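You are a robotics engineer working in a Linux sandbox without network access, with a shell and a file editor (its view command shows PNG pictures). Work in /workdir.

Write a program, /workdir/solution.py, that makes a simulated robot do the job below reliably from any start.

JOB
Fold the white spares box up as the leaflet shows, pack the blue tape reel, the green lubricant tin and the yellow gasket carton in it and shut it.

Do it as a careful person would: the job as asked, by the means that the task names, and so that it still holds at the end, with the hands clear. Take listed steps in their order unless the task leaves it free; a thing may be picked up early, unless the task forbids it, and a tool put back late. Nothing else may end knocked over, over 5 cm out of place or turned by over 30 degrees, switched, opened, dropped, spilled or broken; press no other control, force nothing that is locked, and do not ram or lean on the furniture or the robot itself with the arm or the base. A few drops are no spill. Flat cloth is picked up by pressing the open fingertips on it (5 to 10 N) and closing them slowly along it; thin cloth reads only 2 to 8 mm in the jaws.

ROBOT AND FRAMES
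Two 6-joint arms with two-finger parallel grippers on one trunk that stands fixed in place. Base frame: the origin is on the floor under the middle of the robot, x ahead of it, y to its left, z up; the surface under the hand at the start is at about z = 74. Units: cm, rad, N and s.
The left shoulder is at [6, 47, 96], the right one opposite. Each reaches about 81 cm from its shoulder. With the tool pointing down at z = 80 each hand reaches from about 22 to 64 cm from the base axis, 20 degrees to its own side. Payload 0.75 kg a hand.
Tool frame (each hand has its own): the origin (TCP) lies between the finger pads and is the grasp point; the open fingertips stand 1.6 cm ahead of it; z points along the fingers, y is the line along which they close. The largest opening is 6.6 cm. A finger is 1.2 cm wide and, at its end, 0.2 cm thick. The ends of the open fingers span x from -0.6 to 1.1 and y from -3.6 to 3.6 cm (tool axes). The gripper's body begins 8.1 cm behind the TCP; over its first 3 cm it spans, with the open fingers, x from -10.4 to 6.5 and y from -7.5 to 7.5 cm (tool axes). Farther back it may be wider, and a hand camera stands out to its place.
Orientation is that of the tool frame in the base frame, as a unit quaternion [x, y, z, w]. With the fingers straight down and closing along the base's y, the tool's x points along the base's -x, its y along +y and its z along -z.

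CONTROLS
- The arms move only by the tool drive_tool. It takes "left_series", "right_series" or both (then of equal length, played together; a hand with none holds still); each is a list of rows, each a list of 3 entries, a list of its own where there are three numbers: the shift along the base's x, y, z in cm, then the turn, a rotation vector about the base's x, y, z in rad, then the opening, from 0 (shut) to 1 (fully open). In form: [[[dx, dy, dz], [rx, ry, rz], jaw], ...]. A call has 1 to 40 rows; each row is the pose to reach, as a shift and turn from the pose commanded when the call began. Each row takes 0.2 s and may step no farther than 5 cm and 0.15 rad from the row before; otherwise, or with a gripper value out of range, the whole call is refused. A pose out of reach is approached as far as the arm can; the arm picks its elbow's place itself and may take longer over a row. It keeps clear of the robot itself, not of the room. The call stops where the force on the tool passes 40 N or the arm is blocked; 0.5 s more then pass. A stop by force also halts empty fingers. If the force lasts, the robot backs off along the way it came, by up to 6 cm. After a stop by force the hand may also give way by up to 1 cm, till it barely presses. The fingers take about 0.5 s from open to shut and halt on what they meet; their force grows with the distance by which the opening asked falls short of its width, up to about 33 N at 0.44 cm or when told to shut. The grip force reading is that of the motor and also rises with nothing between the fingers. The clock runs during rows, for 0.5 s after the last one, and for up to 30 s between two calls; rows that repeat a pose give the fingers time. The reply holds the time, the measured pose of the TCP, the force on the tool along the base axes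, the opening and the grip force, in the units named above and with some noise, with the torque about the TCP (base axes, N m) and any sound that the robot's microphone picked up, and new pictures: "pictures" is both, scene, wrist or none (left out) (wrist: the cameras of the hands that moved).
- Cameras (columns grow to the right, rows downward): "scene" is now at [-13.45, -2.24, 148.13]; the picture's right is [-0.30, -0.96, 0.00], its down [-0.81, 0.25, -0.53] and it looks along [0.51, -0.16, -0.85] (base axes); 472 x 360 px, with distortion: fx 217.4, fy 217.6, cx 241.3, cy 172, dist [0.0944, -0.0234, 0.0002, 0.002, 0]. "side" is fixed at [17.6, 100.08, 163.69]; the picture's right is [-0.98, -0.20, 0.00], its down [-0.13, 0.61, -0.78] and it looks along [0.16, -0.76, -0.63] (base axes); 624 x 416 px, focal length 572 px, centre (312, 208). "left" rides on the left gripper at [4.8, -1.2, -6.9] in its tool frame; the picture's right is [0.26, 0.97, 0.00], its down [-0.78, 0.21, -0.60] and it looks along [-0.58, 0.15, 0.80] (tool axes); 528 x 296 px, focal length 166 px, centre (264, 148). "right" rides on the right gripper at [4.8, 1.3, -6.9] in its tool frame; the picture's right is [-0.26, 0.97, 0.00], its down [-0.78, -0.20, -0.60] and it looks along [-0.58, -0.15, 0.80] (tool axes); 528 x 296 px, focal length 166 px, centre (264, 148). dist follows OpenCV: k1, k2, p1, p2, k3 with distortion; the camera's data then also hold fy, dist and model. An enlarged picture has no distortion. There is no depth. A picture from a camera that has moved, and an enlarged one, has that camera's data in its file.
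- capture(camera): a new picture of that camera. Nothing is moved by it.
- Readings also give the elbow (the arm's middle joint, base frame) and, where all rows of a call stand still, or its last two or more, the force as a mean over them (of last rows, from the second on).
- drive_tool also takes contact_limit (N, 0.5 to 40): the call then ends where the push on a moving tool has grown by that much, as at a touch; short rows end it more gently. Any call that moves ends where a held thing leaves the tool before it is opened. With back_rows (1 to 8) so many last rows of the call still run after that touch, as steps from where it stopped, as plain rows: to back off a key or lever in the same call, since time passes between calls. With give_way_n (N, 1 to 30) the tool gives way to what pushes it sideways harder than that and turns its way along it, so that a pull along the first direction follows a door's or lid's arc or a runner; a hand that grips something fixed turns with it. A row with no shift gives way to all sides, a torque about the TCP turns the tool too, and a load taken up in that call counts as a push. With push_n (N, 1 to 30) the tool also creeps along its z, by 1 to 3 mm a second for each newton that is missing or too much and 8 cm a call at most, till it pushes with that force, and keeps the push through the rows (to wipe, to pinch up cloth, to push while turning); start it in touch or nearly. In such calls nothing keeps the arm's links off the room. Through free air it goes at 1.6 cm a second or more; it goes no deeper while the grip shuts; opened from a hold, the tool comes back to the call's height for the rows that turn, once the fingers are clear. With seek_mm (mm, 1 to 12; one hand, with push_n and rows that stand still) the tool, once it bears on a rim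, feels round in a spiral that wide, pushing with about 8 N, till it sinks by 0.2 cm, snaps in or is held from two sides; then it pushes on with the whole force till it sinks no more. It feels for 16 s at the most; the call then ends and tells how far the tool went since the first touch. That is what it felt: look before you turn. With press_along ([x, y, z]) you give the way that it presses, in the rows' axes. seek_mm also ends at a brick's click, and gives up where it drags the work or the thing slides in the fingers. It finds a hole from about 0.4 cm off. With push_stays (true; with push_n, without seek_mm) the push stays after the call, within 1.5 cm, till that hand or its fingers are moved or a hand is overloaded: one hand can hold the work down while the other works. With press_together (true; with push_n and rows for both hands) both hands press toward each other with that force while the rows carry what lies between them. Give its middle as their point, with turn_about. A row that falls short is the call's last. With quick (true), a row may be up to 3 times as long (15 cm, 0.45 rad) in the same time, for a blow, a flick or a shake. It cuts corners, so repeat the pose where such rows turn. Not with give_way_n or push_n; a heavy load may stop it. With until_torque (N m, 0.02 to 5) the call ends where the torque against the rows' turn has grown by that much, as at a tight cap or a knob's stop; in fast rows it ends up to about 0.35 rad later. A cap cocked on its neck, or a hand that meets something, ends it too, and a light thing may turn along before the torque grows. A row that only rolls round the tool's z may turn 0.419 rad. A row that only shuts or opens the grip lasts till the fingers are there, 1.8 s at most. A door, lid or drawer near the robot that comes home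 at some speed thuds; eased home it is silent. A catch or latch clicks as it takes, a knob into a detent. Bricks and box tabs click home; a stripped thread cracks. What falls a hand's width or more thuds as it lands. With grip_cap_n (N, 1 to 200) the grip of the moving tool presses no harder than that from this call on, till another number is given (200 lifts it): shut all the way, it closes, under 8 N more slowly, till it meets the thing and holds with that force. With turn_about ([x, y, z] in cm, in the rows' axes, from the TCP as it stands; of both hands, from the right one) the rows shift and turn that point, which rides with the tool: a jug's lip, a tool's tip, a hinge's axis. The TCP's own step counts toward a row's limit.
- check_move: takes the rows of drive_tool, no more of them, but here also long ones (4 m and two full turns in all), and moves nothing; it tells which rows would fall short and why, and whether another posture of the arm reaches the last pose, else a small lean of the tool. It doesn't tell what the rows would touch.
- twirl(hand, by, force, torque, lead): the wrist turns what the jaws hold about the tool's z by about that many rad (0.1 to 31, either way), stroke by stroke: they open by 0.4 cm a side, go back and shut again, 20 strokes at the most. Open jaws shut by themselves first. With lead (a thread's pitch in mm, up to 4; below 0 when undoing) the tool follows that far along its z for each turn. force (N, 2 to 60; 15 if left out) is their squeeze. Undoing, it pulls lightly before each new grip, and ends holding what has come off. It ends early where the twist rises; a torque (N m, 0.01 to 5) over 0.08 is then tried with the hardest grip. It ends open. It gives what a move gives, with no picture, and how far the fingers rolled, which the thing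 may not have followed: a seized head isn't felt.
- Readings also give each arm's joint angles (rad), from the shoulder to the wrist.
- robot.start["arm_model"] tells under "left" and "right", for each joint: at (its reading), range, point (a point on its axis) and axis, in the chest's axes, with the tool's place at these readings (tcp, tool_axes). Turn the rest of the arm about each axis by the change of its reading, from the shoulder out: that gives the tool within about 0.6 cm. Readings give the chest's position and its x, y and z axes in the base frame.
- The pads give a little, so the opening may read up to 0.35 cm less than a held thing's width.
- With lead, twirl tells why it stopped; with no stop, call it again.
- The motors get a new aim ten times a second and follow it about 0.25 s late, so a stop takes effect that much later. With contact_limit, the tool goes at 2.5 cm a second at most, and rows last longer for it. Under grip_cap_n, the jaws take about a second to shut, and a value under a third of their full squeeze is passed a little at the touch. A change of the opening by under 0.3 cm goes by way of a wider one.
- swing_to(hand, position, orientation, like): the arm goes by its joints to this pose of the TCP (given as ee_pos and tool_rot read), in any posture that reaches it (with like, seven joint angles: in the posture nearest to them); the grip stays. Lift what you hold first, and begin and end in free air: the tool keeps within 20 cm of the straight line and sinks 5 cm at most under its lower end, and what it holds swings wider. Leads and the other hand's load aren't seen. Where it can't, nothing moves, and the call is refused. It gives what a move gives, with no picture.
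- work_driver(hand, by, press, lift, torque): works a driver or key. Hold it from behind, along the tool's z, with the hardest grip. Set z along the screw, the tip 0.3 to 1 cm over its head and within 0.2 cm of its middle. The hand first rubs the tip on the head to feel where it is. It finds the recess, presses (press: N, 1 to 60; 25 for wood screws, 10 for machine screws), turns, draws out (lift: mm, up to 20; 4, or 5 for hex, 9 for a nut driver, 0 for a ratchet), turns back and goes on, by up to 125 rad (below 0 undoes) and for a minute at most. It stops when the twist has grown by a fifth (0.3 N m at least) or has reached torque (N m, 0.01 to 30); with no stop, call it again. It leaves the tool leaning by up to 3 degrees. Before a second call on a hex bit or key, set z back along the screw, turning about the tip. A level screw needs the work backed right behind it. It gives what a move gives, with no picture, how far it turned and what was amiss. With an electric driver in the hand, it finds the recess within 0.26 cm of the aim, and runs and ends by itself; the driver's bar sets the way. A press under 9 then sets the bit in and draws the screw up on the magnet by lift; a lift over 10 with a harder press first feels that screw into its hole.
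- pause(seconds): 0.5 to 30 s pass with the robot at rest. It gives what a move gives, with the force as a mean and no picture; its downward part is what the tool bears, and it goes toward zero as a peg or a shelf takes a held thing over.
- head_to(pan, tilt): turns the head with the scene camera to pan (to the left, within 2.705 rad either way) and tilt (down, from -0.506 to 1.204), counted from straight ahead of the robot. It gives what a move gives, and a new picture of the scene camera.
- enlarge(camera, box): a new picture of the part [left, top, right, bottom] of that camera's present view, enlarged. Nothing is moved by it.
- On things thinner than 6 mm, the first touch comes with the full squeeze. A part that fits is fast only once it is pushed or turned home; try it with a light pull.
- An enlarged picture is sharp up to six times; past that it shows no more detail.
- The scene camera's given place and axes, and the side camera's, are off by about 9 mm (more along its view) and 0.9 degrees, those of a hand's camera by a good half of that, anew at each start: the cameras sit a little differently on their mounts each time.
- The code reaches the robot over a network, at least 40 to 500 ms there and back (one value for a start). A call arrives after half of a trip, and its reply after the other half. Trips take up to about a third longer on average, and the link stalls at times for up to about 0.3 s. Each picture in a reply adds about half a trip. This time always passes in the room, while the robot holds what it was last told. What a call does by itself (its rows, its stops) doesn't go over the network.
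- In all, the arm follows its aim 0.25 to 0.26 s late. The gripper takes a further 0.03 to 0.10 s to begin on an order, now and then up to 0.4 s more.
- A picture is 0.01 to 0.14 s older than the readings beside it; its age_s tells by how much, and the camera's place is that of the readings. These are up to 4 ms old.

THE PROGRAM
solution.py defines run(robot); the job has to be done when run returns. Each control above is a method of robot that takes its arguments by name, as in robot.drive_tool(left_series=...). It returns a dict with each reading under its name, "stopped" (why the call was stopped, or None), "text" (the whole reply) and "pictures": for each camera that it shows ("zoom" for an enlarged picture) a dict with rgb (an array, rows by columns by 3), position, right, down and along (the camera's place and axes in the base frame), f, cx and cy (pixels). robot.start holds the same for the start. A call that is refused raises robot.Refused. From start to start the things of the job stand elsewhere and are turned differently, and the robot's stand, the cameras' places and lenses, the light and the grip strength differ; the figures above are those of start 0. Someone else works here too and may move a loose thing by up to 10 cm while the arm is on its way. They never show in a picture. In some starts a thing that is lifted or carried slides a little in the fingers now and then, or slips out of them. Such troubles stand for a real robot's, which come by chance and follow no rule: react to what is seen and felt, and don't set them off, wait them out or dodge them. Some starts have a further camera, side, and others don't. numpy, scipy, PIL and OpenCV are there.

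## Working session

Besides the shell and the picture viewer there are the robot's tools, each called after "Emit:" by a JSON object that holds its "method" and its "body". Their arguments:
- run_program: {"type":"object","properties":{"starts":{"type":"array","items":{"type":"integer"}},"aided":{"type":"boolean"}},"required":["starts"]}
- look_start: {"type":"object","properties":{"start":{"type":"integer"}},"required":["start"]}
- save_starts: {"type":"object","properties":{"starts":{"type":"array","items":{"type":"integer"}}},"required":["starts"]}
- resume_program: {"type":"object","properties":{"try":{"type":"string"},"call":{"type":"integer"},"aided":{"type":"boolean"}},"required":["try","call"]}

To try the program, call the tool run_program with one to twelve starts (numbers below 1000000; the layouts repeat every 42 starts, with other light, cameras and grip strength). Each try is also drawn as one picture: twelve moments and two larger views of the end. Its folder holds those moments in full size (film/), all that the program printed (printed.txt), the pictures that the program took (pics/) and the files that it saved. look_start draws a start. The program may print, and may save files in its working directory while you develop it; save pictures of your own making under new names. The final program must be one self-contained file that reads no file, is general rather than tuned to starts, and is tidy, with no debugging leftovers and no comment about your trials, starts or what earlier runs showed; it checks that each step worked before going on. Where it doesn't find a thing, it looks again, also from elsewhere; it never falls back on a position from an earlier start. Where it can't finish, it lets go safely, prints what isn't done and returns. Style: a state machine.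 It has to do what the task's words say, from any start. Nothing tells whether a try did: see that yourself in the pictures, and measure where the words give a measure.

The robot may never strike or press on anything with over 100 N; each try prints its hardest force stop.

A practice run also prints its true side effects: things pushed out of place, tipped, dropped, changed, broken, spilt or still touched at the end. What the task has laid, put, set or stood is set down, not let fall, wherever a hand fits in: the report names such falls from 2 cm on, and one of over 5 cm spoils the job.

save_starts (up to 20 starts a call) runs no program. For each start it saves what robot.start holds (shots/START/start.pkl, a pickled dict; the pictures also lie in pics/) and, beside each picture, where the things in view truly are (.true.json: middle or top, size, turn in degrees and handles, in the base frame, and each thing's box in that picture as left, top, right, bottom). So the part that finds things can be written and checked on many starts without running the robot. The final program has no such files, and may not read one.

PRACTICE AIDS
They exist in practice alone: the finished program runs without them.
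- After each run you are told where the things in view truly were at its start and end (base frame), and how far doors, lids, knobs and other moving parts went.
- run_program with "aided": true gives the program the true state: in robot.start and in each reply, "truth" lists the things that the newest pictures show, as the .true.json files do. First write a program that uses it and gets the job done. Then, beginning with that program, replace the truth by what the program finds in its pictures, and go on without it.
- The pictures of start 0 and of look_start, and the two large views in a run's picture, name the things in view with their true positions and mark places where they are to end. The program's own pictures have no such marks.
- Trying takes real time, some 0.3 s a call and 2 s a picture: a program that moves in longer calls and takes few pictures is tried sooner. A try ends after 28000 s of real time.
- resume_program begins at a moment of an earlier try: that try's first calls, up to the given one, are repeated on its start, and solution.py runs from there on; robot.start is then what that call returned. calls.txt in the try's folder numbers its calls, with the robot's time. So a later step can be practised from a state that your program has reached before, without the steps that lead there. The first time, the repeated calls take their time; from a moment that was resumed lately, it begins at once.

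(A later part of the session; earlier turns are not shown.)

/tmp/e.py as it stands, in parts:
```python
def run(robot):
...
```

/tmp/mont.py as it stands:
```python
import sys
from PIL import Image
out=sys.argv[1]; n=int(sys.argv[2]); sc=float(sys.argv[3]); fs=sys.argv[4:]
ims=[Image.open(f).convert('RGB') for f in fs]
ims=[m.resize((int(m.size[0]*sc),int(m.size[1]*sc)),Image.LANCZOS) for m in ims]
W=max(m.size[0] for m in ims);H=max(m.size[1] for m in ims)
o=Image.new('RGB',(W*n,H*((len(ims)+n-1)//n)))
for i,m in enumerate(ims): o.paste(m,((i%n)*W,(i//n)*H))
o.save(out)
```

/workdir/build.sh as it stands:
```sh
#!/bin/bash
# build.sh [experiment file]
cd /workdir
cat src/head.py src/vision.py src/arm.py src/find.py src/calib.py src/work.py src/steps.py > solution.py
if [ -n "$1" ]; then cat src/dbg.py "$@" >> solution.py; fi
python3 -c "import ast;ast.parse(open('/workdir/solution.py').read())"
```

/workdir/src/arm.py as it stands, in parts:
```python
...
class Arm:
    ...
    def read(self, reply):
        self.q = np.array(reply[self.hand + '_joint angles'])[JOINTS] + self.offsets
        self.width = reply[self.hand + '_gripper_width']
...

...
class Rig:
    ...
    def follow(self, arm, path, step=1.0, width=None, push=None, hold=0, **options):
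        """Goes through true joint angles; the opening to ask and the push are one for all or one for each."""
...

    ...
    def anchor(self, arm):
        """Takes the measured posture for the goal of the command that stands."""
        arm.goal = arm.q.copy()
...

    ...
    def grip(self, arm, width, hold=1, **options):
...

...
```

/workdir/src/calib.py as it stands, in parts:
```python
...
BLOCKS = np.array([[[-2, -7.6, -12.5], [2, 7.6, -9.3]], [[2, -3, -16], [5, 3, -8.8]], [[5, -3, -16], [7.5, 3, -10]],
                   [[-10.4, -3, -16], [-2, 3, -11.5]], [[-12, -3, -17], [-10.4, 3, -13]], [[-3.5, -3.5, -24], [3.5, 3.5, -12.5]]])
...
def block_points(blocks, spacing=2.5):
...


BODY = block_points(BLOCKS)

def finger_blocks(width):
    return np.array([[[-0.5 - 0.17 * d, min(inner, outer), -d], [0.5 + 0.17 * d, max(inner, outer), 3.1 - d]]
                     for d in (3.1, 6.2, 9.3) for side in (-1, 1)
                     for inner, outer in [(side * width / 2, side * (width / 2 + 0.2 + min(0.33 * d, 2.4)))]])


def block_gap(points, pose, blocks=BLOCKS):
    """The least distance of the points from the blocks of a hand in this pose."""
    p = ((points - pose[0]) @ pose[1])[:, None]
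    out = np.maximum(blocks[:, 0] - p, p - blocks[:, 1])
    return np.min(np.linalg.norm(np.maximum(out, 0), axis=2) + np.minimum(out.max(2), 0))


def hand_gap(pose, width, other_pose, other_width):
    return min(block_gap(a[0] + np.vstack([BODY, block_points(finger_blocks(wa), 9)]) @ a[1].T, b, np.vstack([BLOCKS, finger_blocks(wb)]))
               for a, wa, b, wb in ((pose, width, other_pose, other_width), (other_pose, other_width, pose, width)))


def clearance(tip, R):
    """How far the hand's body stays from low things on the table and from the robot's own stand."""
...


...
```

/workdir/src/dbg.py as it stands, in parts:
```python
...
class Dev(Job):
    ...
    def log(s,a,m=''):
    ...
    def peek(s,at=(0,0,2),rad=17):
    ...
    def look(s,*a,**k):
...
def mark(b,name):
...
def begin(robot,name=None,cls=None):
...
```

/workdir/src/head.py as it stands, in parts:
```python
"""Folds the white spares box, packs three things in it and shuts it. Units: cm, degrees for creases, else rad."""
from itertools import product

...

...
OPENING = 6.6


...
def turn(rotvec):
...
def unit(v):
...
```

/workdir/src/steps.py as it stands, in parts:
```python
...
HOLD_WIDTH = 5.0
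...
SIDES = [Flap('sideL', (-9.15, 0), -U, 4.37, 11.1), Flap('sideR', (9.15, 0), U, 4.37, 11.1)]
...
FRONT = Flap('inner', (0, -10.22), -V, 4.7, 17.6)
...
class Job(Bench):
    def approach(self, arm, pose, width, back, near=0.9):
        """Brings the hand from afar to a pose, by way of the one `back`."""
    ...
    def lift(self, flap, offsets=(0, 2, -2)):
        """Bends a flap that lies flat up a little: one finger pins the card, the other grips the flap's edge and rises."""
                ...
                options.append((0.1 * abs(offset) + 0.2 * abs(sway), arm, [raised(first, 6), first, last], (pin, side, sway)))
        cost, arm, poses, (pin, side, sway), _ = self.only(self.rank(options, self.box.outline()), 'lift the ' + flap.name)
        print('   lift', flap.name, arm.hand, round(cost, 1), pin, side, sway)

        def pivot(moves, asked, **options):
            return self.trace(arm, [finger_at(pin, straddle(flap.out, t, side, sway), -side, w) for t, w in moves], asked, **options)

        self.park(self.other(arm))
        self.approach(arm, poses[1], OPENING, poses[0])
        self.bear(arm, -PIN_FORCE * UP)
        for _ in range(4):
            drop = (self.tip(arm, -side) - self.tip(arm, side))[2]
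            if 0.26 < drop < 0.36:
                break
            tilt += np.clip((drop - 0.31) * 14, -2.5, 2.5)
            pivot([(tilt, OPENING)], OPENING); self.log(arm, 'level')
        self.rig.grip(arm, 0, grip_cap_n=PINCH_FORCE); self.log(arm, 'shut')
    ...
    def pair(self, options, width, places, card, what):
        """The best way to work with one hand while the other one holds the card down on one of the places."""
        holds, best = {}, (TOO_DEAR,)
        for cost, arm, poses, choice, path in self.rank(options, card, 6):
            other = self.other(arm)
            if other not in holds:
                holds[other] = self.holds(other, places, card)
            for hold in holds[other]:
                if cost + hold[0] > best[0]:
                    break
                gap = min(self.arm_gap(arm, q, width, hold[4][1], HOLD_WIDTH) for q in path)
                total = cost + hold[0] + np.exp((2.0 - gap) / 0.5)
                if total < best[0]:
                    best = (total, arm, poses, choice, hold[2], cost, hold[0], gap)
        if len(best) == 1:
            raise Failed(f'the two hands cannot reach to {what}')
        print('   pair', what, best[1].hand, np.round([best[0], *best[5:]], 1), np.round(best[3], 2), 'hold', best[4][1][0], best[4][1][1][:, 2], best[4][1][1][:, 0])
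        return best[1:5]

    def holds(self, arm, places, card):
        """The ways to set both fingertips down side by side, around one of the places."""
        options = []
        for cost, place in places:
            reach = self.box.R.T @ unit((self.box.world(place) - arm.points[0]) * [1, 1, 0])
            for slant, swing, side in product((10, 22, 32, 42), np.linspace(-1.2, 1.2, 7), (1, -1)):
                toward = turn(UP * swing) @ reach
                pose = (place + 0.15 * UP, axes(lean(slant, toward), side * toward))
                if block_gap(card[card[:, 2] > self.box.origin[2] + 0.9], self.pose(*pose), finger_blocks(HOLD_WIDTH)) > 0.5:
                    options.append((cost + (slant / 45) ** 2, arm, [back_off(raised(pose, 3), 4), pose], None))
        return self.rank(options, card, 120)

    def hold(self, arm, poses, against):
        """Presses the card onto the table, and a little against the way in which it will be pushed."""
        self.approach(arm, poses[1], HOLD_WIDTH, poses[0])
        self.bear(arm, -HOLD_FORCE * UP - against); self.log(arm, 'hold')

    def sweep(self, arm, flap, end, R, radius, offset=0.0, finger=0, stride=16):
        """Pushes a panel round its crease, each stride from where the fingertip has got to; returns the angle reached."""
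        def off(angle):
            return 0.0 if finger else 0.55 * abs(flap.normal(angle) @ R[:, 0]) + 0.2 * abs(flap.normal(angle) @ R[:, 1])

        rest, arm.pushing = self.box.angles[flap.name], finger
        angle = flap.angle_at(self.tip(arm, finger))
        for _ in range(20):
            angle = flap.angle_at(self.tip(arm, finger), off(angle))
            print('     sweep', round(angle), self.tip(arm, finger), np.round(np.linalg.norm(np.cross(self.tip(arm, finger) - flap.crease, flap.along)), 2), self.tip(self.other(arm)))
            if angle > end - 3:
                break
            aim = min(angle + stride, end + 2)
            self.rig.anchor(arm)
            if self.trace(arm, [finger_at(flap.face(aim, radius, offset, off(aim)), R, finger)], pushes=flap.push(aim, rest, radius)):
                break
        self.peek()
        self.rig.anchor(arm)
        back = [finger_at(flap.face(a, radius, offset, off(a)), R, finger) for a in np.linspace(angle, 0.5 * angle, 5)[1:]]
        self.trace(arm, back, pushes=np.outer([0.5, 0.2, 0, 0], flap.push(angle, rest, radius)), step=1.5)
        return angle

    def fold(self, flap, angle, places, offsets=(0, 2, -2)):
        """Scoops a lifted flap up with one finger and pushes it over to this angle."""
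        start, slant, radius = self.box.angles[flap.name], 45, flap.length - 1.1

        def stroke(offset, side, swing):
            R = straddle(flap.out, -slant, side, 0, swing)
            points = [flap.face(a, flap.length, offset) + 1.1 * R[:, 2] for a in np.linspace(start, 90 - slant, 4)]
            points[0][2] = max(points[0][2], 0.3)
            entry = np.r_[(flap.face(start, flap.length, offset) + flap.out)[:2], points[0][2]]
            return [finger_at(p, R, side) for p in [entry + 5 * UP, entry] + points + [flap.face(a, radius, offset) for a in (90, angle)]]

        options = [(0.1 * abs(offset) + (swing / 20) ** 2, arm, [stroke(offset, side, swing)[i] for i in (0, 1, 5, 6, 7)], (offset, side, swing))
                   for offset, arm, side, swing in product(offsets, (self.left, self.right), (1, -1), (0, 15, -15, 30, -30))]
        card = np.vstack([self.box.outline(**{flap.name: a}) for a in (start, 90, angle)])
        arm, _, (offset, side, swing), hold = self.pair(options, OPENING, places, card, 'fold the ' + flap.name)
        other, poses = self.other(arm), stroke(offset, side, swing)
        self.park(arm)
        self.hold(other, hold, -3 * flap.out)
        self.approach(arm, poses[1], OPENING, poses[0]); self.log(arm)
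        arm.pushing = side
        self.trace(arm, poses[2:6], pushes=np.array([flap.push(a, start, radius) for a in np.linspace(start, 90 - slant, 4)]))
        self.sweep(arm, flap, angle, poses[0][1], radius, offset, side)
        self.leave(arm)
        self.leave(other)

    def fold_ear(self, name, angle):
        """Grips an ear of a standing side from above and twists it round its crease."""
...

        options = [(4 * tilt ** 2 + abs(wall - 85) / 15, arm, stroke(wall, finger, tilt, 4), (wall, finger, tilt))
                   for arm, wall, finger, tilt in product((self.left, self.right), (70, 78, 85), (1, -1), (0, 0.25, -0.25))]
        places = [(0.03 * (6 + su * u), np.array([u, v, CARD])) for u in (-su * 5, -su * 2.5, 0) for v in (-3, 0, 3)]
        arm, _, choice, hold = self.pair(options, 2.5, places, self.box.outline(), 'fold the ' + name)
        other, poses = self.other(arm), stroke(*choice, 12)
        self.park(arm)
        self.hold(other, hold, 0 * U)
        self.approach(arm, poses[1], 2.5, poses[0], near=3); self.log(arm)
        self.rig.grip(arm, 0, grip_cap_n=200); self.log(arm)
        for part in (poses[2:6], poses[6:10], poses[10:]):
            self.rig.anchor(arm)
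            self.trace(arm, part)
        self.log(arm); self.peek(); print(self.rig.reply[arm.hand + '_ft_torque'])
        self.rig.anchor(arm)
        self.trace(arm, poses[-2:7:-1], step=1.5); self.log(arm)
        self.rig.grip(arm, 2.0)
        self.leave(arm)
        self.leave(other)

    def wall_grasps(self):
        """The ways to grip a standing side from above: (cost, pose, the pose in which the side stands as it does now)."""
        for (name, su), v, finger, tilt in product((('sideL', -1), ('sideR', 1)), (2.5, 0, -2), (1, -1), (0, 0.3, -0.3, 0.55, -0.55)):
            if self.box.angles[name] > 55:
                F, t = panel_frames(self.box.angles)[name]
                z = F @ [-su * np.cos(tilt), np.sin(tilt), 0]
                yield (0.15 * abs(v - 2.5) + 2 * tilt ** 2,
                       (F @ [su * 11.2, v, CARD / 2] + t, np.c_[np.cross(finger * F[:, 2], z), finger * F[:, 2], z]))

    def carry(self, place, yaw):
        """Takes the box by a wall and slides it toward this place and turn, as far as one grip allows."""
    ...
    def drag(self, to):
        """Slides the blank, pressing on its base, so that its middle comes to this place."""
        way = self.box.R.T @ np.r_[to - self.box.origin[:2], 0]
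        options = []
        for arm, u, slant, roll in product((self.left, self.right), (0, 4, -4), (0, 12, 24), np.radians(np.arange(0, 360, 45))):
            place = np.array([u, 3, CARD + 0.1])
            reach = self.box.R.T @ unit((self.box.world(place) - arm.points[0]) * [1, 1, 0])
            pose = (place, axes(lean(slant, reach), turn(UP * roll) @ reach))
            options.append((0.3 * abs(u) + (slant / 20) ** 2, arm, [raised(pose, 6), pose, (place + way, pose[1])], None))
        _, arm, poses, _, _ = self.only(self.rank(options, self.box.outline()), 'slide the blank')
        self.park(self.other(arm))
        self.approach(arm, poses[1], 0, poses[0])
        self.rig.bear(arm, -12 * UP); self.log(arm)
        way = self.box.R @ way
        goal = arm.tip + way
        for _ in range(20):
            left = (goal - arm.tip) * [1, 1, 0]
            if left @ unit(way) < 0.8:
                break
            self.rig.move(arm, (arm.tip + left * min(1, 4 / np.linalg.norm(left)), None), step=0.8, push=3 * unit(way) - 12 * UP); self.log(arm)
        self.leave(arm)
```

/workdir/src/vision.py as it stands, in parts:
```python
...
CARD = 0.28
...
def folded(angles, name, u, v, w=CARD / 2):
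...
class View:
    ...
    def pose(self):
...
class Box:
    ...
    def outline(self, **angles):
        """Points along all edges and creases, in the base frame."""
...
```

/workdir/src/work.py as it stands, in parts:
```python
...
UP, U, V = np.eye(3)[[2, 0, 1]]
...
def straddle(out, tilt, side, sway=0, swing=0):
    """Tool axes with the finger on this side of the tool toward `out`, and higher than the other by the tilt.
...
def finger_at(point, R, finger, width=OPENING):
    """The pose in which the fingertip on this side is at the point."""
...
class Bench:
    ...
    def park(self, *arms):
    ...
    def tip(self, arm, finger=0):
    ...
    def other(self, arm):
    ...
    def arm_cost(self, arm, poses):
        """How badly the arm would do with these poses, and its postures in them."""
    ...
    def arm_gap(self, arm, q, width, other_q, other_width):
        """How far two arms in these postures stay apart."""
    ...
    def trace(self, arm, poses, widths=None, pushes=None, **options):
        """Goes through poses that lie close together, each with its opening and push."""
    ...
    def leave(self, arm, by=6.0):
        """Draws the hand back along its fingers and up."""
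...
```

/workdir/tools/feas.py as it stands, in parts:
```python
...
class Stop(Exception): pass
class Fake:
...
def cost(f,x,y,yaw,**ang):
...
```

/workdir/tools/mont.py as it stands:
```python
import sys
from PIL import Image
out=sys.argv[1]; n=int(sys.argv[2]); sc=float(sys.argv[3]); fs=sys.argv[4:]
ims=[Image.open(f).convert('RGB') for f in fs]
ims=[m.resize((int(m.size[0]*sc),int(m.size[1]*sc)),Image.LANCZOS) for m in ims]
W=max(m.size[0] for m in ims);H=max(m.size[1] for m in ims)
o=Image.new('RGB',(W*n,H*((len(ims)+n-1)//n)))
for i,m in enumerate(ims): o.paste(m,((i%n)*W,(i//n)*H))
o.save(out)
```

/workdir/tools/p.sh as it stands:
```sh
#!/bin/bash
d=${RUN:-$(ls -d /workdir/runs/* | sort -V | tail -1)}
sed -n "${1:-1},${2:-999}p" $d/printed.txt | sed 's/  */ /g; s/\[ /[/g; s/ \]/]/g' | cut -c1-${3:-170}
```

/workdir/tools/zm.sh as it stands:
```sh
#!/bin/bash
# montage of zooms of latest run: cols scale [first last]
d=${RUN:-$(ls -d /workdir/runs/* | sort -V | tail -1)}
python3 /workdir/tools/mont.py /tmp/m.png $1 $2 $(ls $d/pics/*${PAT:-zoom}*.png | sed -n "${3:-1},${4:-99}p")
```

```bash
cat /tmp/bash_jobs.1000/4bac9b91b780/stdout
```

```text
(no output)
```

```bash
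kill -- -$(cat /tmp/bash_jobs.1000/4bac9b91b780/pid); cd /workdir; cat > /tmp/f.py <<'E'
exec(open('/workdir/tools/feas.py').read())
import cProfile,pstats
cProfile.run("print(cost(lambda p:p.fold_ear('earBR',155),38,7,-90,sideL=76,sideR=76))",'/tmp/prof')
pstats.Stats('/tmp/prof').sort_stats('cumtime').print_stats(14)
E
timeout 300 python3 -u /tmp/f.py | cut -c1-130 | tail -22
```

```text
         2422658 function calls (2373750 primitive calls) in 8.011 seconds

   Ordered by: cumulative time
   List reduced from 179 to 14 due to restriction <14>

   ncalls  tottime  percall  cumtime  percall filename:lineno(function)
        1    0.000    0.000    8.011    8.011 {built-in method builtins.exec}
        1    0.000    0.000    8.011    8.011 <string>:1(<module>)
        1    0.000    0.000    8.011    8.011 <string>:17(cost)
        1    0.000    0.000    8.010    8.010 <string>:1(<lambda>)
        1    0.000    0.000    8.010    8.010 <string>:177(fold_ear)
        1    0.000    0.000    7.839    7.839 <string>:7(pair)
        1    0.004    0.004    7.839    7.839 <string>:94(pair)
59283/10383    0.028    0.000    4.702    0.000 {built-in method builtins.min}
     1141    0.006    0.000    4.696    0.004 <string>:104(<genexpr>)
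      978    0.045    0.000    4.690    0.005 <string>:119(arm_gap)
      978    0.003    0.000    3.435    0.004 <string>:31(hand_gap)
     2934    0.074    0.000    3.427    0.001 <string>:32(<genexpr>)
        2    0.002    0.001    2.828    1.414 <string>:106(rank)
        1    0.024    0.024    2.347    2.347 <string>:113(holds)
```

```bash
cd /workdir; python3 - <<'E'
s=open('src/steps.py').read()
old=s[s.index("                gap = min(self.arm_gap"):s.index("    def holds(")]
new='''                gap = np.inf
                for q in path[::-1]:
                    gap = min(gap, self.arm_gap(arm, q, width, hold[4][1], HOLD_WIDTH))
                    total = cost + hold[0] + np.exp((2.0 - gap) / 0.5)
                    if total > best[0]:
                        break
                else:
                    best = (total, arm, poses, choice, hold[2], cost, hold[0], gap)
'''+old[old.index("        if len(best) == 1:"):]
s=s.replace(old,new)
open('src/steps.py','w').write(s)
s=open('src/calib.py').read()
old=s[s.index("    p = ((points - pose[0]) @ pose[1])[:, None]"):s.index("def hand_gap")]
new='''    p = (points - pose[0]) @ pose[1]
    x, y, z = (np.maximum(blocks[:, :1, i] - p[:, i], p[:, i] - blocks[:, 1:, i]) for i in range(3))
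    deepest = np.maximum(np.maximum(x, y), z).min()
    return deepest if deepest < 0 else np.sqrt((np.maximum(x, 0) ** 2 + np.maximum(y, 0) ** 2 + np.maximum(z, 0) ** 2).min())


'''
s=s.replace(old,new)
s=s.replace("def finger_blocks(width):","@cache\ndef finger_blocks(width):")
s=s.replace('''def hand_gap(pose, width, other_pose, other_width):
    return min(block_gap(a[0] + np.vstack([BODY, block_points(finger_blocks(wa), 9)]) @ a[1].T, b, np.vstack([BLOCKS, finger_blocks(wb)]))
               for a, wa, b, wb in ((pose, width, other_pose, other_width), (other_pose, other_width, pose, width)))
''','''@cache
def hand_shape(width):
    return np.vstack([BODY, block_points(finger_blocks(width), 9)]), np.vstack([BLOCKS, finger_blocks(width)])


def hand_gap(pose, width, other_pose, other_width):
    return min(block_gap(a[0] + hand_shape(wa)[0] @ a[1].T, b, hand_shape(wb)[1])
               for a, wa, b, wb in ((pose, width, other_pose, other_width), (other_pose, other_width, pose, width)))
''')
open('src/calib.py','w').write(s)
s=open('src/head.py').read()
s=s.replace("from itertools","from functools import cache\nfrom itertools")
open('src/head.py','w').write(s)
E
cat > /tmp/f.py <<'E'
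exec(open('/workdir/tools/feas.py').read())
import sys
for yaw in (-90,):
  for y in eval(sys.argv[1]):
    for x in (35,38,41):
        t=time.time()
        print(yaw,x,y,*[cost(lambda p:p.fold_ear(e,155),x,y,yaw,sideL=76,sideR=76) for e in ('earFL','earFR','earBL','earBR')],'|',
          *[cost(lambda p:p.lift(f),x,y,yaw) for f in SIDES],'|',*[cost(lambda p:p.fold(f,136,[(0.05*(6+u),f.out*u+v*V+CARD*UP) for u in (-5,-2.5,0) for v in (-3,0,3)]),x,y,yaw,**{f.name:14}) for f in SIDES],round(time.time()-t))
E
export OMP_NUM_THREADS=1; (timeout 500 python3 -u /tmp/f.py 0,14 > /tmp/o1 & timeout 500 python3 -u /tmp/f.py 7,20 > /tmp/o2; wait); cat /tmp/o1 /tmp/o2
```

```text
-90 35 0  2.1l  2.1r  1.2l  1.2r |  2.1l  2.1r |  1.2l  1.2r 15
-90 38 0  2.0l  2.0r  1.2l  1.1r |  3.4l  3.4r |  1.1l  1.1r 19
-90 41 0  2.0l  2.0r  1.2l  1.2r |   -     -   |  1.0l  1.0r 18
-90 35 14  4.8l  1.4r  2.0l  2.4r |  0.3l  1.2l |  1.2l  1.4r 19
-90 38 14  3.6l  1.4r  2.1l  3.6r |  0.3l  1.0l |  1.2l  1.2r 23
-90 41 14  3.9l  1.6r  2.4l   -   |  0.4l  1.1l |  1.4l  1.0r 21
-90 35 7  2.9l  1.7r  1.3l  1.4r |  0.3l  2.9l |  1.2l  1.3r 17
-90 38 7  2.8l  1.6r  1.2l  1.5r |  0.5l  4.9l |  1.1l  1.1r 18
-90 41 7  2.8l  1.3r  1.3l  2.1r |  0.7l   -   |  1.0l  0.9r 19
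-90 35 20   -    2.5r  6.7l   -   |  0.4l  1.3l |  1.8l  1.4r 12
-90 38 20 20.5l   -   19.5l   -   |  0.4l  1.1l |  2.3l  1.5r 14
-90 41 20   -     -     -     -   |  0.4l  1.0l |  4.1l  2.3r 12
```

```bash
cd /workdir; python3 - <<'E'
s=open('src/steps.py').read()
s=s.replace("""            print('     sweep', round(angle), self.tip(arm, finger), np.round(np.linalg.norm(np.cross(self.tip(arm, finger) - flap.crease, flap.along)), 2), self.tip(self.other(arm)))
""","""            print(f'[{angle:.0f} r{np.linalg.norm(np.cross(self.tip(arm, finger) - flap.crease, flap.along)):.1f}]', end='')
""")
s=s.replace("step=0.8, push=3 * unit(way) - 12 * UP); self.log(arm)","step=0.8, push=3 * unit(way) - 12 * UP)")
s=s.replace("; self.log(arm, 'hold')","").replace("poses[0]); self.log(arm)","poses[0])").replace("near=3); self.log(arm)","near=3)").replace("grip_cap_n=200); self.log(arm)","grip_cap_n=200)").replace("step=1.5); self.log(arm)","step=1.5)")
s=s.replace("np.round(best[3], 2), 'hold', best[4][1][0], best[4][1][1][:, 2], best[4][1][1][:, 0])","np.round(best[3], 2), 'hold', best[4][1][0], best[4][1][1][:, 2])")
open('src/steps.py','w').write(s)
E
cat > /tmp/e.py <<'E'
def run(robot):
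    b=begin(robot); rig=b.rig; L,Rr=b.left,b.right; robot=b.robot
    b.park(); b.drag(np.array([37,3])); b.look()
    for f in SIDES:
        for _ in range(3):
            b.lift(f); b.look()
            if b.box.angles[f.name]>9: break
        b.fold(f,136,[(0.05*(6+u),f.out*u+v*V+CARD*UP) for u in (-5,-2.5,0) for v in (-3,0,3)]); b.look()
    mark(b,'sides')
    for e in ('earFL','earFR','earBR','earBL'):
        b.fold_ear(e,160); b.look()
    mark(b,'ears')
    for _ in range(3):
        b.carry(np.array([35,3]),0); b.look()
        if abs(b.box.yaw)<0.1: break
    mark(b,'y0')
    for _ in range(2):
        b.lift(FRONT); b.look()
        if b.box.angles['top']+b.box.angles['inner']>6: break
    mark(b,'lf')
E
./build.sh /tmp/e.py
```

```text
(no output)
```

Emit:
{"method": "run_program", "body": {"starts": [31], "aided": true}}

```text
start 31: the program ran to its end; ended at 459 s after 211 calls; force stops 1, the hardest at 40 N; side effects: none; picture: runs/037_start31/film.png
truly, at the start (base frame, cm): white spares box middle [33.6, -0.5, 74.1], turned -74.0 degrees; blue tape reel middle [49.9, -18.2, 74.8], turned -95.0 degrees; white spares box inside top [33.7, -0.5, 74.3], turned -74.0 degrees; green lubricant tin middle [34.8, -20.5, 74.9], turned -124.0 degrees; yellow gasket carton middle [58.3, -18.8, 74.9], turned 120.0 degrees; black diffuser middle [36.1, -34.2, 75.2], turned -90.0 degrees; black diffuser middle [27.3, -34.2, 75.2], turned -90.0 degrees; black diffuser middle [44.9, -34.2, 75.2], turned -90.0 degrees; white spares box back wall middle [41.3, 1.8, 74.1], turned to -0.0 degrees (shut 90.0, open 0.0); white spares box left side middle [30.4, 10.3, 74.1], turned to 0.0 degrees (shut 90.0, open 0.0); white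 spares box left back ear middle [38.1, 12.6, 74.1], turned to 0.0 degrees (shut 90.0, open 0.0); cream impeller middle [36.1, -43.0, 75.0], turned -73.0 degrees; white spares box front wall middle [25.8, -2.8, 74.1], turned to -0.0 degrees (shut 90.0, open 0.0); white spares box left front ear middle [22.4, 8.0, 74.1], turned to -0.0 degrees (shut 90.0, open 0.0); white spares box wall top middle [23.4, -3.5, 74.1], turned to -0.0 degrees (shut 90.0, open 0.0); cream impeller middle [27.3, -43.0, 75.0], turned -90.0 degrees
truly, at the end (base frame, cm): white spares box middle [34.4, 3.5, 74.2], turned 1.0 degrees; blue tape reel middle [49.9, -18.2, 74.8], turned -95.0 degrees; white spares box inside top [34.4, 3.7, 74.3], turned 1.0 degrees; green lubricant tin middle [34.8, -20.5, 74.9], turned -124.0 degrees; yellow gasket carton middle [58.3, -18.8, 74.9], turned 120.0 degrees; white spares box left front ear middle [27.0, -2.7, 77.1], turned to 78.5 degrees (shut 90.0, open 0.0); white spares box front wall middle [34.5, -4.6, 74.2], turned to -0.0 degrees (shut 90.0, open 0.0); white spares box wall top middle [34.6, -7.0, 74.2], turned to 0.9 degrees (shut 90.0, open 0.0); white spares box inner wall middle [34.6, -9.4, 74.8], turned to 17.6 degrees (shut 90.0, open 0.0); white spares box right front ear middle [41.9, -2.5, 77.1], turned to 77.9 degrees (shut 90.0, open 0.0); white spares box left side middle [24.4, 3.4, 76.2], turned to 68.1 degrees (shut 90.0, open 0.0); white spares box left back ear middle [26.6, 9.3, 77.0], turned to 82.2 degrees (shut 90.0, open 0.0); white spares box right side middle [44.3, 3.7, 76.2], turned to 70.3 degrees (shut 90.0, open 0.0); white spares box right back ear middle [41.9, 9.6, 77.0], turned to 79.8 degrees (shut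 90.0, open 0.0); white spares box back wall middle [34.3, 11.6, 74.2], turned to 0.0 degrees (shut 90.0, open 0.0); white spares box lid middle [34.2, 19.2, 74.2], turned to 0.0 degrees (shut 90.0, open 0.0)
truly, parts that move: white spares box back wall turns from 90 (shut) to 0 (open) degrees: -0 at the start, -0.1 to 0.2 on the way, 0 at the end; white spares box left side turns from 90 (shut) to 0 (open) degrees: 0 at the start, 0 to 138.5 on the way, 68.1 at the end; white spares box left back ear turns from 90 (shut) to 0 (open) degrees: 0 at the start, -6.8 to 151.3 on the way, 82.2 at the end; white spares box front wall turns from 90 (shut) to 0 (open) degrees: -0 at the start, -0.2 to 0.3 on the way, -0 at the end; white spares box left front ear turns from 90 (shut) to 0 (open) degrees: -0 at the start, -6.8 to 140.1 on the way, 78.5 at the end; white spares box wall top turns from 90 (shut) to 0 (open) degrees: -0 at the start, -0 to 14.8 on the way, 0.9 at the end; white spares box right side turns from 90 (shut) to 0 (open) degrees: 0 at the start, 0 to 142.3 on the way, 70.3 at the end; white spares box right back ear turns from 90 (shut) to 0 (open) degrees: 0 at the start, -14.9 to 147.7 on the way, 79.8 at the end
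 earBR -15 earFR -15
   see ([36.4, 3.2, 74.2], -75.0, 0) sideR 75 earBR -4 earFR -4
== mark sides call 86
   pair fold the earFL left [2.5 2.1 0.4 3.9] [85.    1.   -0.25] hold [5.   0.   0.43] [-0.36 -0.12 -0.93]
 l [-7.63 -3.91  2.48] goal [-8.3  -2.72  2.28] F [-4. -3.  7.] w 0.63 ff 23.2
   see ([36.1, 3.1, 74.1], -72.0, 0) sideR 70 sideL 76 earFL 140
[-0.24, 0.55, -1.36]
   see ([36.2, 2.8, 74.1], -74.0, 0) sideL 66 earFL 79
   pair fold the earFR right [3.7 3.6 0.1 4.9] [70.    1.   -0.25] hold [-5.    3.    0.43] [ 0.16  0.07 -0.98]
 r [ 8.02 -3.35  2.99] [ 8.68 -3.04  2.75] goal [ 8.88 -2.72  2.42] F [ 5. -2.  9.] w 0.77 ff 23.2
   see ([36.1, 3.0, 74.1], -74.0, 0) sideR 63 earFR 139
[-0.32, 0.32, 1.64]
   see ([36.0, 3.3, 74.1], -74.0, 0) sideR 71 earFR 78
   pair fold the earBR right [2.  1.7 0.2 3.1] [78.    1.    0.25] hold [-5.    0.    0.43] [ 0.12 -0.13 -0.98]
 r [8.09 2.85 2.98] goal [8.56 2.72 2.36] F [  5. -10.  11.] w 0.41 ff 22.7
   see ([36.0, 3.4, 74.1], -74.0, 0) sideR 76 earBR 148
[-0.04, -0.05, -0.74]
   see ([35.9, 3.5, 74.1], -74.0, 0) sideR 70 earBR 80
   pair fold the earBL left [2.1 1.6 0.4 4.8] [70 -1  0] hold [5.   0.   0.43] [-0.37  0.03 -0.93]
 l [-8.69  2.85  2.59] goal [-8.88  2.72  2.42] F [ 7.  2. -2.] w 0.37 ff 22.7
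   see ([35.7, 3.4, 74.1], -73.0, 0) sideL 63 earBL 151
[-0.06, -0.08, 0.67]
   see ([35.5, 3.0, 74.2], -73.0, 0) sideL 68 earBL 82
== mark ears call 174
   carry right 4.8 0.75 [ 9.83 -2.    2.07] [-0.32  0.3  -0.9 ]
   travel via 3 2.8 1.5
 r [7.12 6.33 2.18] goal [7.01 6.25 2.07] F [  5. -10.   0.] w 0.19 ff 23.6
   see ([34.9, 3.2, 74.2], -18.0, 0) 
   carry right 3.1 1 [ 9.84 -2.    2.07] [-0.29  0.52 -0.8 ]
 r [9.75 0.94 2.13] goal [9.72 1.07 2.07] F [ -6. -10.   2.] w 0.2 ff 23.2
   see ([34.5, 3.2, 74.1], 1.0, 0) 
== mark y0 call 197
   lift inner right 3.6 [-2.   -8.82  0.28] -1 7
   travel via 3 2.9 1.5
level r [ -1.81 -15.27   0.01] [-1.75 -8.79  0.3 ] goal [ -1.99 -12.12   0.16] F [ 2.  1. 21.] w 6.49 ff 0.0
shut r [ -1.82 -15.22   0.05] [-1.74 -9.09  0.29] goal [ -1.99 -12.12   0.16] F [ 1. -3. 22.] w 6.13 ff 14.0
 r [ -1.77 -15.07   1.02] [-1.69 -9.07  0.28] goal [ -1.74 -12.1    0.7 ] F [ 0. -7. 24.] w 6.05 ff 12.0
 r [ -1.75 -14.59   2.3 ] [-1.65 -9.06  0.34] goal [ -1.74 -11.88   1.4 ] F [ -1. -11.  27.] w 5.87 ff 12.0
 r [ -1.73 -13.66   3.27] [-1.72 -9.61  0.34] goal [ -1.74 -11.39   2.07] F [ -2. -11.  26.] w 4.99 ff 11.7
   see ([34.4, 3.5, 74.2], 1.0, 0) inner 18
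== mark lf call 211
```

```bash
cd /workdir; tools/p.sh 1 58 130
```

```text
box [0.37 -0.21 0.] [33.97 -0.71 74.07] -74.4
 l [-0.1 3.08 0.32] goal [-0.01 3. 0.38] F [6. 1. 12.] w 0.01 ff 16.4
 see ([36.8, 3.4, 74.1], -74.0, 0) 
 lift sideL left 1.3 [-7.42 -2. 0.28] 1 0
shut l [-8.44 -2.02 0.21] [-13.69 -2.01 -0.04] goal [-10.72 -2. 0.08] F [-3. -2. 31.] w 5.26 ff 13.2
 l [-8.4 -2.08 0.26] [-13.57 -2.07 0.96] goal [-11.02 -2.02 0.64] F [-8. -1. 25.] w 5.21 ff 13.8
 l [-8.35 -2.03 0.31] [-13.1 -2.04 2.12] goal [-10.83 -2.02 1.25] F [-12. -1. 27.] w 5.08 ff 12.6
 l [-8.83 -2.05 0.32] [-12.34 -2.06 3.02] goal [-10.42 -2.03 1.83] F [-13. -1. 26.] w 4.42 ff 11.7
 STOP 23 stopped in row 2 (left hand): the force on the tool passed its limit at 40 N (the readings are from after the 
 see ([37.1, 3.0, 74.1], -74.0, 0) sideL 19
 pair fold the sideL left [1.8 1.6 0.1 3.6] [-2 1 -15] hold [5. -3. 0.43] [-0.05 0.17 -0.98]
[47 r3.3][67 r3.3][88 r3.5][109 r3.5][127 r3.2][139 r3.1] see ([36.9, 3.0, 74.1], -74.0, 0) sideL 138 earBL -7 earFL -7
 see ([36.5, 2.8, 74.1], -74.0, 0) sideL 72
 lift sideR right 4.1 [7.42 -2. 0.28] 1 7
level r [7.48 -1.91 0.28] [13.97 -1.87 -0.02] goal [10.72 -2. 0.16] F [-1. 3. 19.] w 6.49 ff 0.0
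shut r [8.03 -1.85 0.27] [13.87 -1.9 0.03] goal [10.72 -2. 0.16] F [3. 0. 21.] w 5.84 ff 12.1
 r [8.01 -1.86 0.29] [13.7 -1.93 0.93] goal [10.9 -1.85 0.68] F [8. -0. 23.] w 5.72 ff 13.0
 r [7.98 -1.89 0.34] [13.28 -2.07 2.08] goal [10.66 -1.85 1.34] F [11. -1. 26.] w 5.58 ff 12.7
 r [8.95 -1.92 0.39] [12.68 -2.03 2.91] goal [10.21 -1.85 1.98] F [14. -5. 26.] w 4.5 ff 12.1
 see ([36.5, 3.3, 74.1], -75.0, 0) sideR 18
 pair fold the sideR right [0.8 0.6 0.2 3.5] [2 -1 0] hold [-5. -3. 0.43] [0.01 0.17 -0.98]
[44 r3.4][69 r3.3][106 r3.7][133 r3.5][141 r3.5] see ([36.4, 3.2, 74.1], -75.0, 0) sideR 142 earBR -15 earFR -15
 see ([36.4, 3.2, 74.2], -75.0, 0) sideR 75 earBR -4 earFR -4
== mark sides call 86
 pair fold the earFL left [2.5 2.1 0.4 3.9] [85. 1. -0.25] hold [5. 0. 0.43] [-0.36 -0.12 -0.93]
 l [-7.63 -3.91 2.48] goal [-8.3 -2.72 2.28] F [-4. -3. 7.] w 0.63 ff 23.2
 see ([36.1, 3.1, 74.1], -72.0, 0) sideR 70 sideL 76 earFL 140
[-0.24, 0.55, -1.36]
 see ([36.2, 2.8, 74.1], -74.0, 0) sideL 66 earFL 79
 pair fold the earFR right [3.7 3.6 0.1 4.9] [70. 1. -0.25] hold [-5. 3. 0.43] [0.16 0.07 -0.98]
 r [8.02 -3.35 2.99] [8.68 -3.04 2.75] goal [8.88 -2.72 2.42] F [5. -2. 9.] w 0.77 ff 23.2
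 see ([36.1, 3.0, 74.1], -74.0, 0) sideR 63 earFR 139
[-0.32, 0.32, 1.64]
 see ([36.0, 3.3, 74.1], -74.0, 0) sideR 71 earFR 78
 pair fold the earBR right [2. 1.7 0.2 3.1] [78. 1. 0.25] hold [-5. 0. 0.43] [0.12 -0.13 -0.98]
 r [8.09 2.85 2.98] goal [8.56 2.72 2.36] F [5. -10. 11.] w 0.41 ff 22.7
 see ([36.0, 3.4, 74.1], -74.0, 0) sideR 76 earBR 148
[-0.04, -0.05, -0.74]
 see ([35.9, 3.5, 74.1], -74.0, 0) sideR 70 earBR 80
 pair fold the earBL left [2.1 1.6 0.4 4.8] [70 -1 0] hold [5. 0. 0.43] [-0.37 0.03 -0.93]
 l [-8.69 2.85 2.59] goal [-8.88 2.72 2.42] F [7. 2. -2.] w 0.37 ff 22.7
 see ([35.7, 3.4, 74.1], -73.0, 0) sideL 63 earBL 151
[-0.06, -0.08, 0.67]
 see ([35.5, 3.0, 74.2], -73.0, 0) sideL 68 earBL 82
== mark ears call 174
 carry right 4.8 0.75 [9.83 -2. 2.07] [-0.32 0.3 -0.9]
 travel via 3 2.8 1.5
 r [7.12 6.33 2.18] goal [7.01 6.25 2.07] F [5. -10. 0.] w 0.19 ff 23.6
 see ([34.9, 3.2, 74.2], -18.0, 0) 
 carry right 3.1 1 [9.84 -2. 2.07] [-0.29 0.52 -0.8]
 r [9.75 0.94 2.13] goal [9.72 1.07 2.07] F [-6. -10. 2.] w 0.2 ff 23.2
 see ([34.5, 3.2, 74.1], 1.0, 0) 
== mark y0 call 197
 lift inner right 3.6 [-2. -8.82 0.28] -1 7
 travel via 3 2.9 1.5
level r [-1.81 -15.27 0.01] [-1.75 -8.79 0.3] goal [-1.99 -12.12 0.16] F [2. 1. 21.] w 6.49 ff 0.0
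shut r [-1.82 -15.22 0.05] [-1.74 -9.09 0.29] goal [-1.99 -12.12 0.16] F [1. -3. 22.] w 6.13 ff 14.0
 r [-1.77 -15.07 1.02] [-1.69 -9.07 0.28] goal [-1.74 -12.1 0.7] F [0. -7. 24.] w 6.05 ff 12.0
```

```bash
cd /workdir; python3 - <<'E'
s=open('src/steps.py').read()
b=s.index("    def wall_grasps(self")
s=s[:b]+'''    def track(self, holder, was):
        """Lets the box follow the hand that holds it down; `was` is where that hand stood on it."""
        self.box.origin[:2] += (self.box.R @ (self.tip(holder) - was))[:2]

    def roll(self):
        """Raises the front wall, rolls its top and inner panel over the ears and pinches the tabs home."""
        edge = folded(self.box.angles, 'inner', 0, -14.92, 0)[1:]
        # Each stop: the outer (1) or inner (-1) finger, its place (v, w), the slant, the opening, the push (v, w).
        scoop = [(1, edge + [-1, 5], 45, 6.6, (0, 0)), (1, (edge[0] - 1, 0.45), 45, 6.6, (0, 0)), (1, (edge[0] + 0.9, 0.45), 45, 6.6, (0, 0)),
                 (1, (-13.0, 2.2), 45, 6.6, (0.5, 1)), (1, (-11.8, 4.3), 45, 6.6, (1.5, 1.5)), (1, (-10.0, 6.0), 45, 6.6, (3, 1)),
                 (1, (-8.0, 6.6), 45, 6.6, (3.5, 0)), (1, (-13, 6.0), 45, 6.6, (0, 0)), (1, (-17, 7.0), 45, 6.6, (0, 0))]
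        press = [(-1, (-14.5, 5.2), 53, 4.5, (0, 0)), (-1, (-12, 5.4), 53, 4.5, (0.5, 0)), (-1, (-9.8, 6.3), 53, 4.5, (2.5, 0.5)),
                 (-1, (-7.5, 6.7), 53, 4.5, (3.5, 0)), (-1, (-5.4, 6.7), 53, 4.5, (5, -1)), (1, (-6.05, 3.0), 53, 4.5, (8, -2))]
        for angle in (25, 5, -15, -35, -55, -75):
            inner = np.array([-5.25, 4.45]) + turn(UP * np.radians(angle))[:2, :2] @ [2.9, CARD / 2]
            span = inner - [-6.05, min(3.0, inner[1])]
            press.append((1, inner - span, np.degrees(np.arctan2(span[1], span[0])), np.linalg.norm(span), (6, -7 * np.cos(np.radians(angle)))))

        def pose(stop, offset, side, sway):
            finger, place, slant, width, _ = stop
            return finger_at(np.r_[offset, place], straddle(-V, -slant, side, sway), finger * side, width)

        options = [(0.1 * abs(offset) + (sway / 15) ** 2, arm, [pose(stop, offset, side, sway) for stop in scoop[:2] + scoop[6:7] + press[::5] + press[-1:]],
                    (offset, side, sway)) for offset, arm, side, sway in product((0, -1.5), (self.left, self.right), (1, -1), (0, 8, -8, 16, -16))]
        places = [(0.2 * (3.5 - v), np.array([u, v, CARD])) for u in (-1.5, 0, 1.5) for v in (2, 3.5, 4.5)]
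        arm, poses, choice, hold = self.pair(options, 4.5, places, self.box.outline(), 'roll the front wall')
        other, side = self.other(arm), choice[1]
        self.park(arm)
        self.hold(other, hold, -3 * V)
        was = self.tip(other)
        self.approach(arm, poses[1], OPENING, poses[0])
        self.rig.grip(arm, OPENING, grip_cap_n=200)
        for stop in scoop[2:] + press:
            self.track(other, was)
            self.rig.anchor(arm)
            arm.pushing = stop[0] * side
            self.trace(arm, [pose(stop, *choice)], stop[3], np.r_[0, stop[4]])
            print(np.array(stop[1]), self.tip(arm, side)[1:], self.tip(arm, -side)[1:], (self.box.R.T @ arm.force).round(), self.box.origin[:2], end=''); self.peek((0, -6, 3), 12)
        self.rig.grip(arm, 0); self.log(arm); self.peek((0, -6, 3), 12)
        self.rig.anchor(arm)
        self.rig.follow(arm, [arm.goal], width=3.0, push=np.zeros(3)); self.peek((0, -6, 3), 12)
        self.leave(arm)
        self.leave(other)

'''+s[b:]
open('src/steps.py','w').write(s)
E
cat > /tmp/e.py <<'E'
def run(robot):
    b=begin(robot,'lf'); rig=b.rig; L,Rr=b.left,b.right; robot=b.robot
    b.watch=('front','top','inner')
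    b.roll(); b.look(); mark(b,'front')
E
./build.sh /tmp/e.py
```

```text
(no output)
```

Emit:
{"method": "resume_program", "body": {"try": "037_start31", "call": 211, "aided": true}}

```text
start 31: the program crashed; ended at 453 s after 0 calls; force stops 1, the hardest at 44 N; side effects: none; picture: runs/038_start31/film.png
truly, at the start (base frame, cm): white spares box middle [33.6, -0.5, 74.1], turned -74.0 degrees; blue tape reel middle [49.9, -18.2, 74.8], turned -95.0 degrees; white spares box inside top [33.7, -0.5, 74.3], turned -74.0 degrees; green lubricant tin middle [34.8, -20.5, 74.9], turned -124.0 degrees; yellow gasket carton middle [58.3, -18.8, 74.9], turned 120.0 degrees; black diffuser middle [36.1, -34.2, 75.2], turned -90.0 degrees; black diffuser middle [27.3, -34.2, 75.2], turned -90.0 degrees; black diffuser middle [44.9, -34.2, 75.2], turned -90.0 degrees; white spares box back wall middle [41.3, 1.8, 74.1], turned to -0.0 degrees (shut 90.0, open 0.0); white spares box left side middle [30.4, 10.3, 74.1], turned to 0.0 degrees (shut 90.0, open 0.0); white spares box left back ear middle [38.1, 12.6, 74.1], turned to 0.0 degrees (shut 90.0, open 0.0); cream impeller middle [36.1, -43.0, 75.0], turned -73.0 degrees; white spares box front wall middle [25.8, -2.8, 74.1], turned to -0.0 degrees (shut 90.0, open 0.0); white spares box left front ear middle [22.4, 8.0, 74.1], turned to -0.0 degrees (shut 90.0, open 0.0); white spares box wall top middle [23.4, -3.5, 74.1], turned to -0.0 degrees (shut 90.0, open 0.0); cream impeller middle [27.3, -43.0, 75.0], turned -90.0 degrees
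truly, at the end (base frame, cm): white spares box middle [35.5, 3.3, 74.2], turned -76.0 degrees; blue tape reel middle [49.9, -18.2, 74.8], turned -95.0 degrees; white spares box inside top [35.6, 3.3, 74.3], turned -76.0 degrees; green lubricant tin middle [34.8, -20.5, 74.9], turned -124.0 degrees; yellow gasket carton middle [58.3, -18.8, 74.9], turned 120.0 degrees; white spares box right side middle [38.2, -7.7, 74.3], turned to 4.5 degrees (shut 90.0, open 0.0); white spares box right front ear middle [30.1, -9.7, 74.3], turned to -0.3 degrees (shut 90.0, open 0.0); white spares box front wall middle [27.6, 1.3, 74.2], turned to 0.2 degrees (shut 90.0, open 0.0); white spares box wall top middle [25.2, 0.7, 74.2], turned to -0.0 degrees (shut 90.0, open 0.0); white spares box right back ear middle [45.9, -5.8, 74.3], turned to 0.1 degrees (shut 90.0, open 0.0); white spares box inner wall middle [22.8, 0.2, 74.2], turned to -0.0 degrees (shut 90.0, open 0.0); white spares box left front ear middle [27.7, 9.4, 77.3], turned to 79.9 degrees (shut 90.0, open 0.0); white spares box back wall middle [43.3, 5.2, 74.2], turned to -0.0 degrees (shut 90.0, open 0.0); white spares box left back ear middle [39.1, 12.5, 77.2], turned to 84.5 degrees (shut 90.0, open 0.0); white spares box left side middle [33.0, 13.2, 76.0], turned to 61.1 degrees (shut 90.0, open 0.0); white spares box right lid wing middle [53.3, -2.9, 74.2], turned to 0.4 degrees (shut 90.0, open 0.0)
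truly, parts that move: white spares box back wall turns from 90 (shut) to 0 (open) degrees: -0 at the start, -0 to 0.2 on the way, -0 at the end; white spares box left side turns from 90 (shut) to 0 (open) degrees: 0 at the start, 0 to 120.4 on the way, 61.1 at the end; white spares box left back ear turns from 90 (shut) to 0 (open) degrees: 0 at the start, -5.2 to 160.5 on the way, 84.5 at the end; white spares box front wall turns from 90 (shut) to 0 (open) degrees: -0 at the start, -0 to 0.3 on the way, 0.2 at the end; white spares box left front ear turns from 90 (shut) to 0 (open) degrees: -0 at the start, -1.7 to 144.7 on the way, 79.9 at the end; white spares box wall top turns from 90 (shut) to 0 (open) degrees: -0 at the start, -0 to -0 on the way, -0 at the end; white spares box right side turns from 90 (shut) to 0 (open) degrees: 0 at the start, 0 to 12.1 on the way, 4.5 at the end; white spares box right back ear turns from 90 (shut) to 0 (open) degrees: 0 at the start, 0 to 0.1 on the way, 0.1 at the end
Traceback (most recent call last):
  File "solution.py", line 1316, in run
    b.roll(); b.look(); mark(b,'front')
    ~~~~~~^^
  File "solution.py", line 1168, in roll
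    arm, poses, choice, hold = self.pair(options, 4.5, places, self.box.outline(), 'roll the front wall')
                               ~~~~~~~~~^^^^^^^^^^^^^^^^^^^^^^^^^^^^^^^^^^^^^^^^^^^^^^^^^^^^^^^^^^^^^^^^^
  File "solution.py", line 1042, in pair
    raise Failed(f'the two hands cannot reach to {what}')
sol.Failed: the two hands cannot reach to roll the front wall
```

```bash
cd /workdir; tools/p.sh 1 12 160; tools/zm.sh 6 0.42
```

```text
Traceback (most recent call last):
 File "solution.py", line 1316, in run
 b.roll(); b.look(); mark(b,'front')
 ~~~~~~^^
 File "solution.py", line 1168, in roll
 arm, poses, choice, hold = self.pair(options, 4.5, places, self.box.outline(), 'roll the front wall')
 ~~~~~~~~~^^^^^^^^^^^^^^^^^^^^^^^^^^^^^^^^^^^^^^^^^^^^^^^^^^^^^^^^^^^^^^^^^
 File "solution.py", line 1042, in pair
```

View /tmp/m.png

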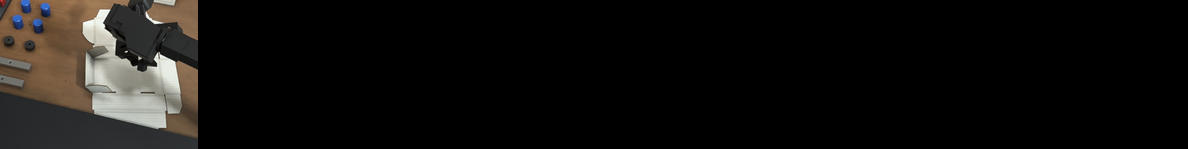

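```bash
cd /workdir; cat > /tmp/f.py <<'E'
exec(open('/workdir/tools/feas.py').read())
ang=dict(sideL=69,sideR=69,earFL=78,earFR=78,earBL=80,earBR=80,inner=17)
class Dbg(Probe):
    def pair(s,options,width,places,card,what):
        for c,arm,poses,ch in options:
            if arm is s.right and ch[0]==0 and ch[2] in(0,16):
                print(ch,[(round(clearance(*s.pose(*p)),1),round(block_gap(card,s.pose(*p)),1),round(s.arm_cost(arm,[p])[0],1)) for p in poses], s.arm_cost(arm,poses)[0])
        raise Stop(0,'')
P=Dbg(Fake())
cost(lambda p:p.roll(),34.7,3.3,0,**ang)
E
python3 /tmp/f.py | sed 's/np.float64//g'
```

```text
(0, 1, 0) [((4.1), (13.1), inf), ((2.0), (8.6), inf), ((4.6), (9.3), inf), ((1.0), (10.6), inf), ((2.4), (3.6), inf), ((3.7), (5.9), (0.2)), ((3.2), (5.4), (0.2))] inf
(0, 1, 16) [((1.4), (12.3), inf), ((-1.0), (8.2), inf), ((1.9), (8.3), inf), ((-1.0), (10.2), inf), ((-1.0), (2.5), inf), ((0.1), (5.6), (0.1)), ((0.1), (5.1), (0.1))] inf
(0, -1, 0) [((7.7), (13.1), (0.5)), ((2.0), (8.6), (0.7)), ((7.7), (9.3), (0.5)), ((1.0), (10.6), (0.8)), ((2.4), (3.6), (0.8)), ((7.7), (5.9), (0.1)), ((7.7), (5.4), (0.1))] 2.1920979405526135
(0, -1, 16) [((4.1), (11.6), (1.7)), ((1.4), (7.2), (1.8)), ((4.1), (8.3), (3.2)), ((0.4), (9.1), (1.6)), ((1.8), (2.5), (2.1)), ((4.0), (4.0), (0.1)), ((3.6), (3.6), (0.1))] 4.00180249645622
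```

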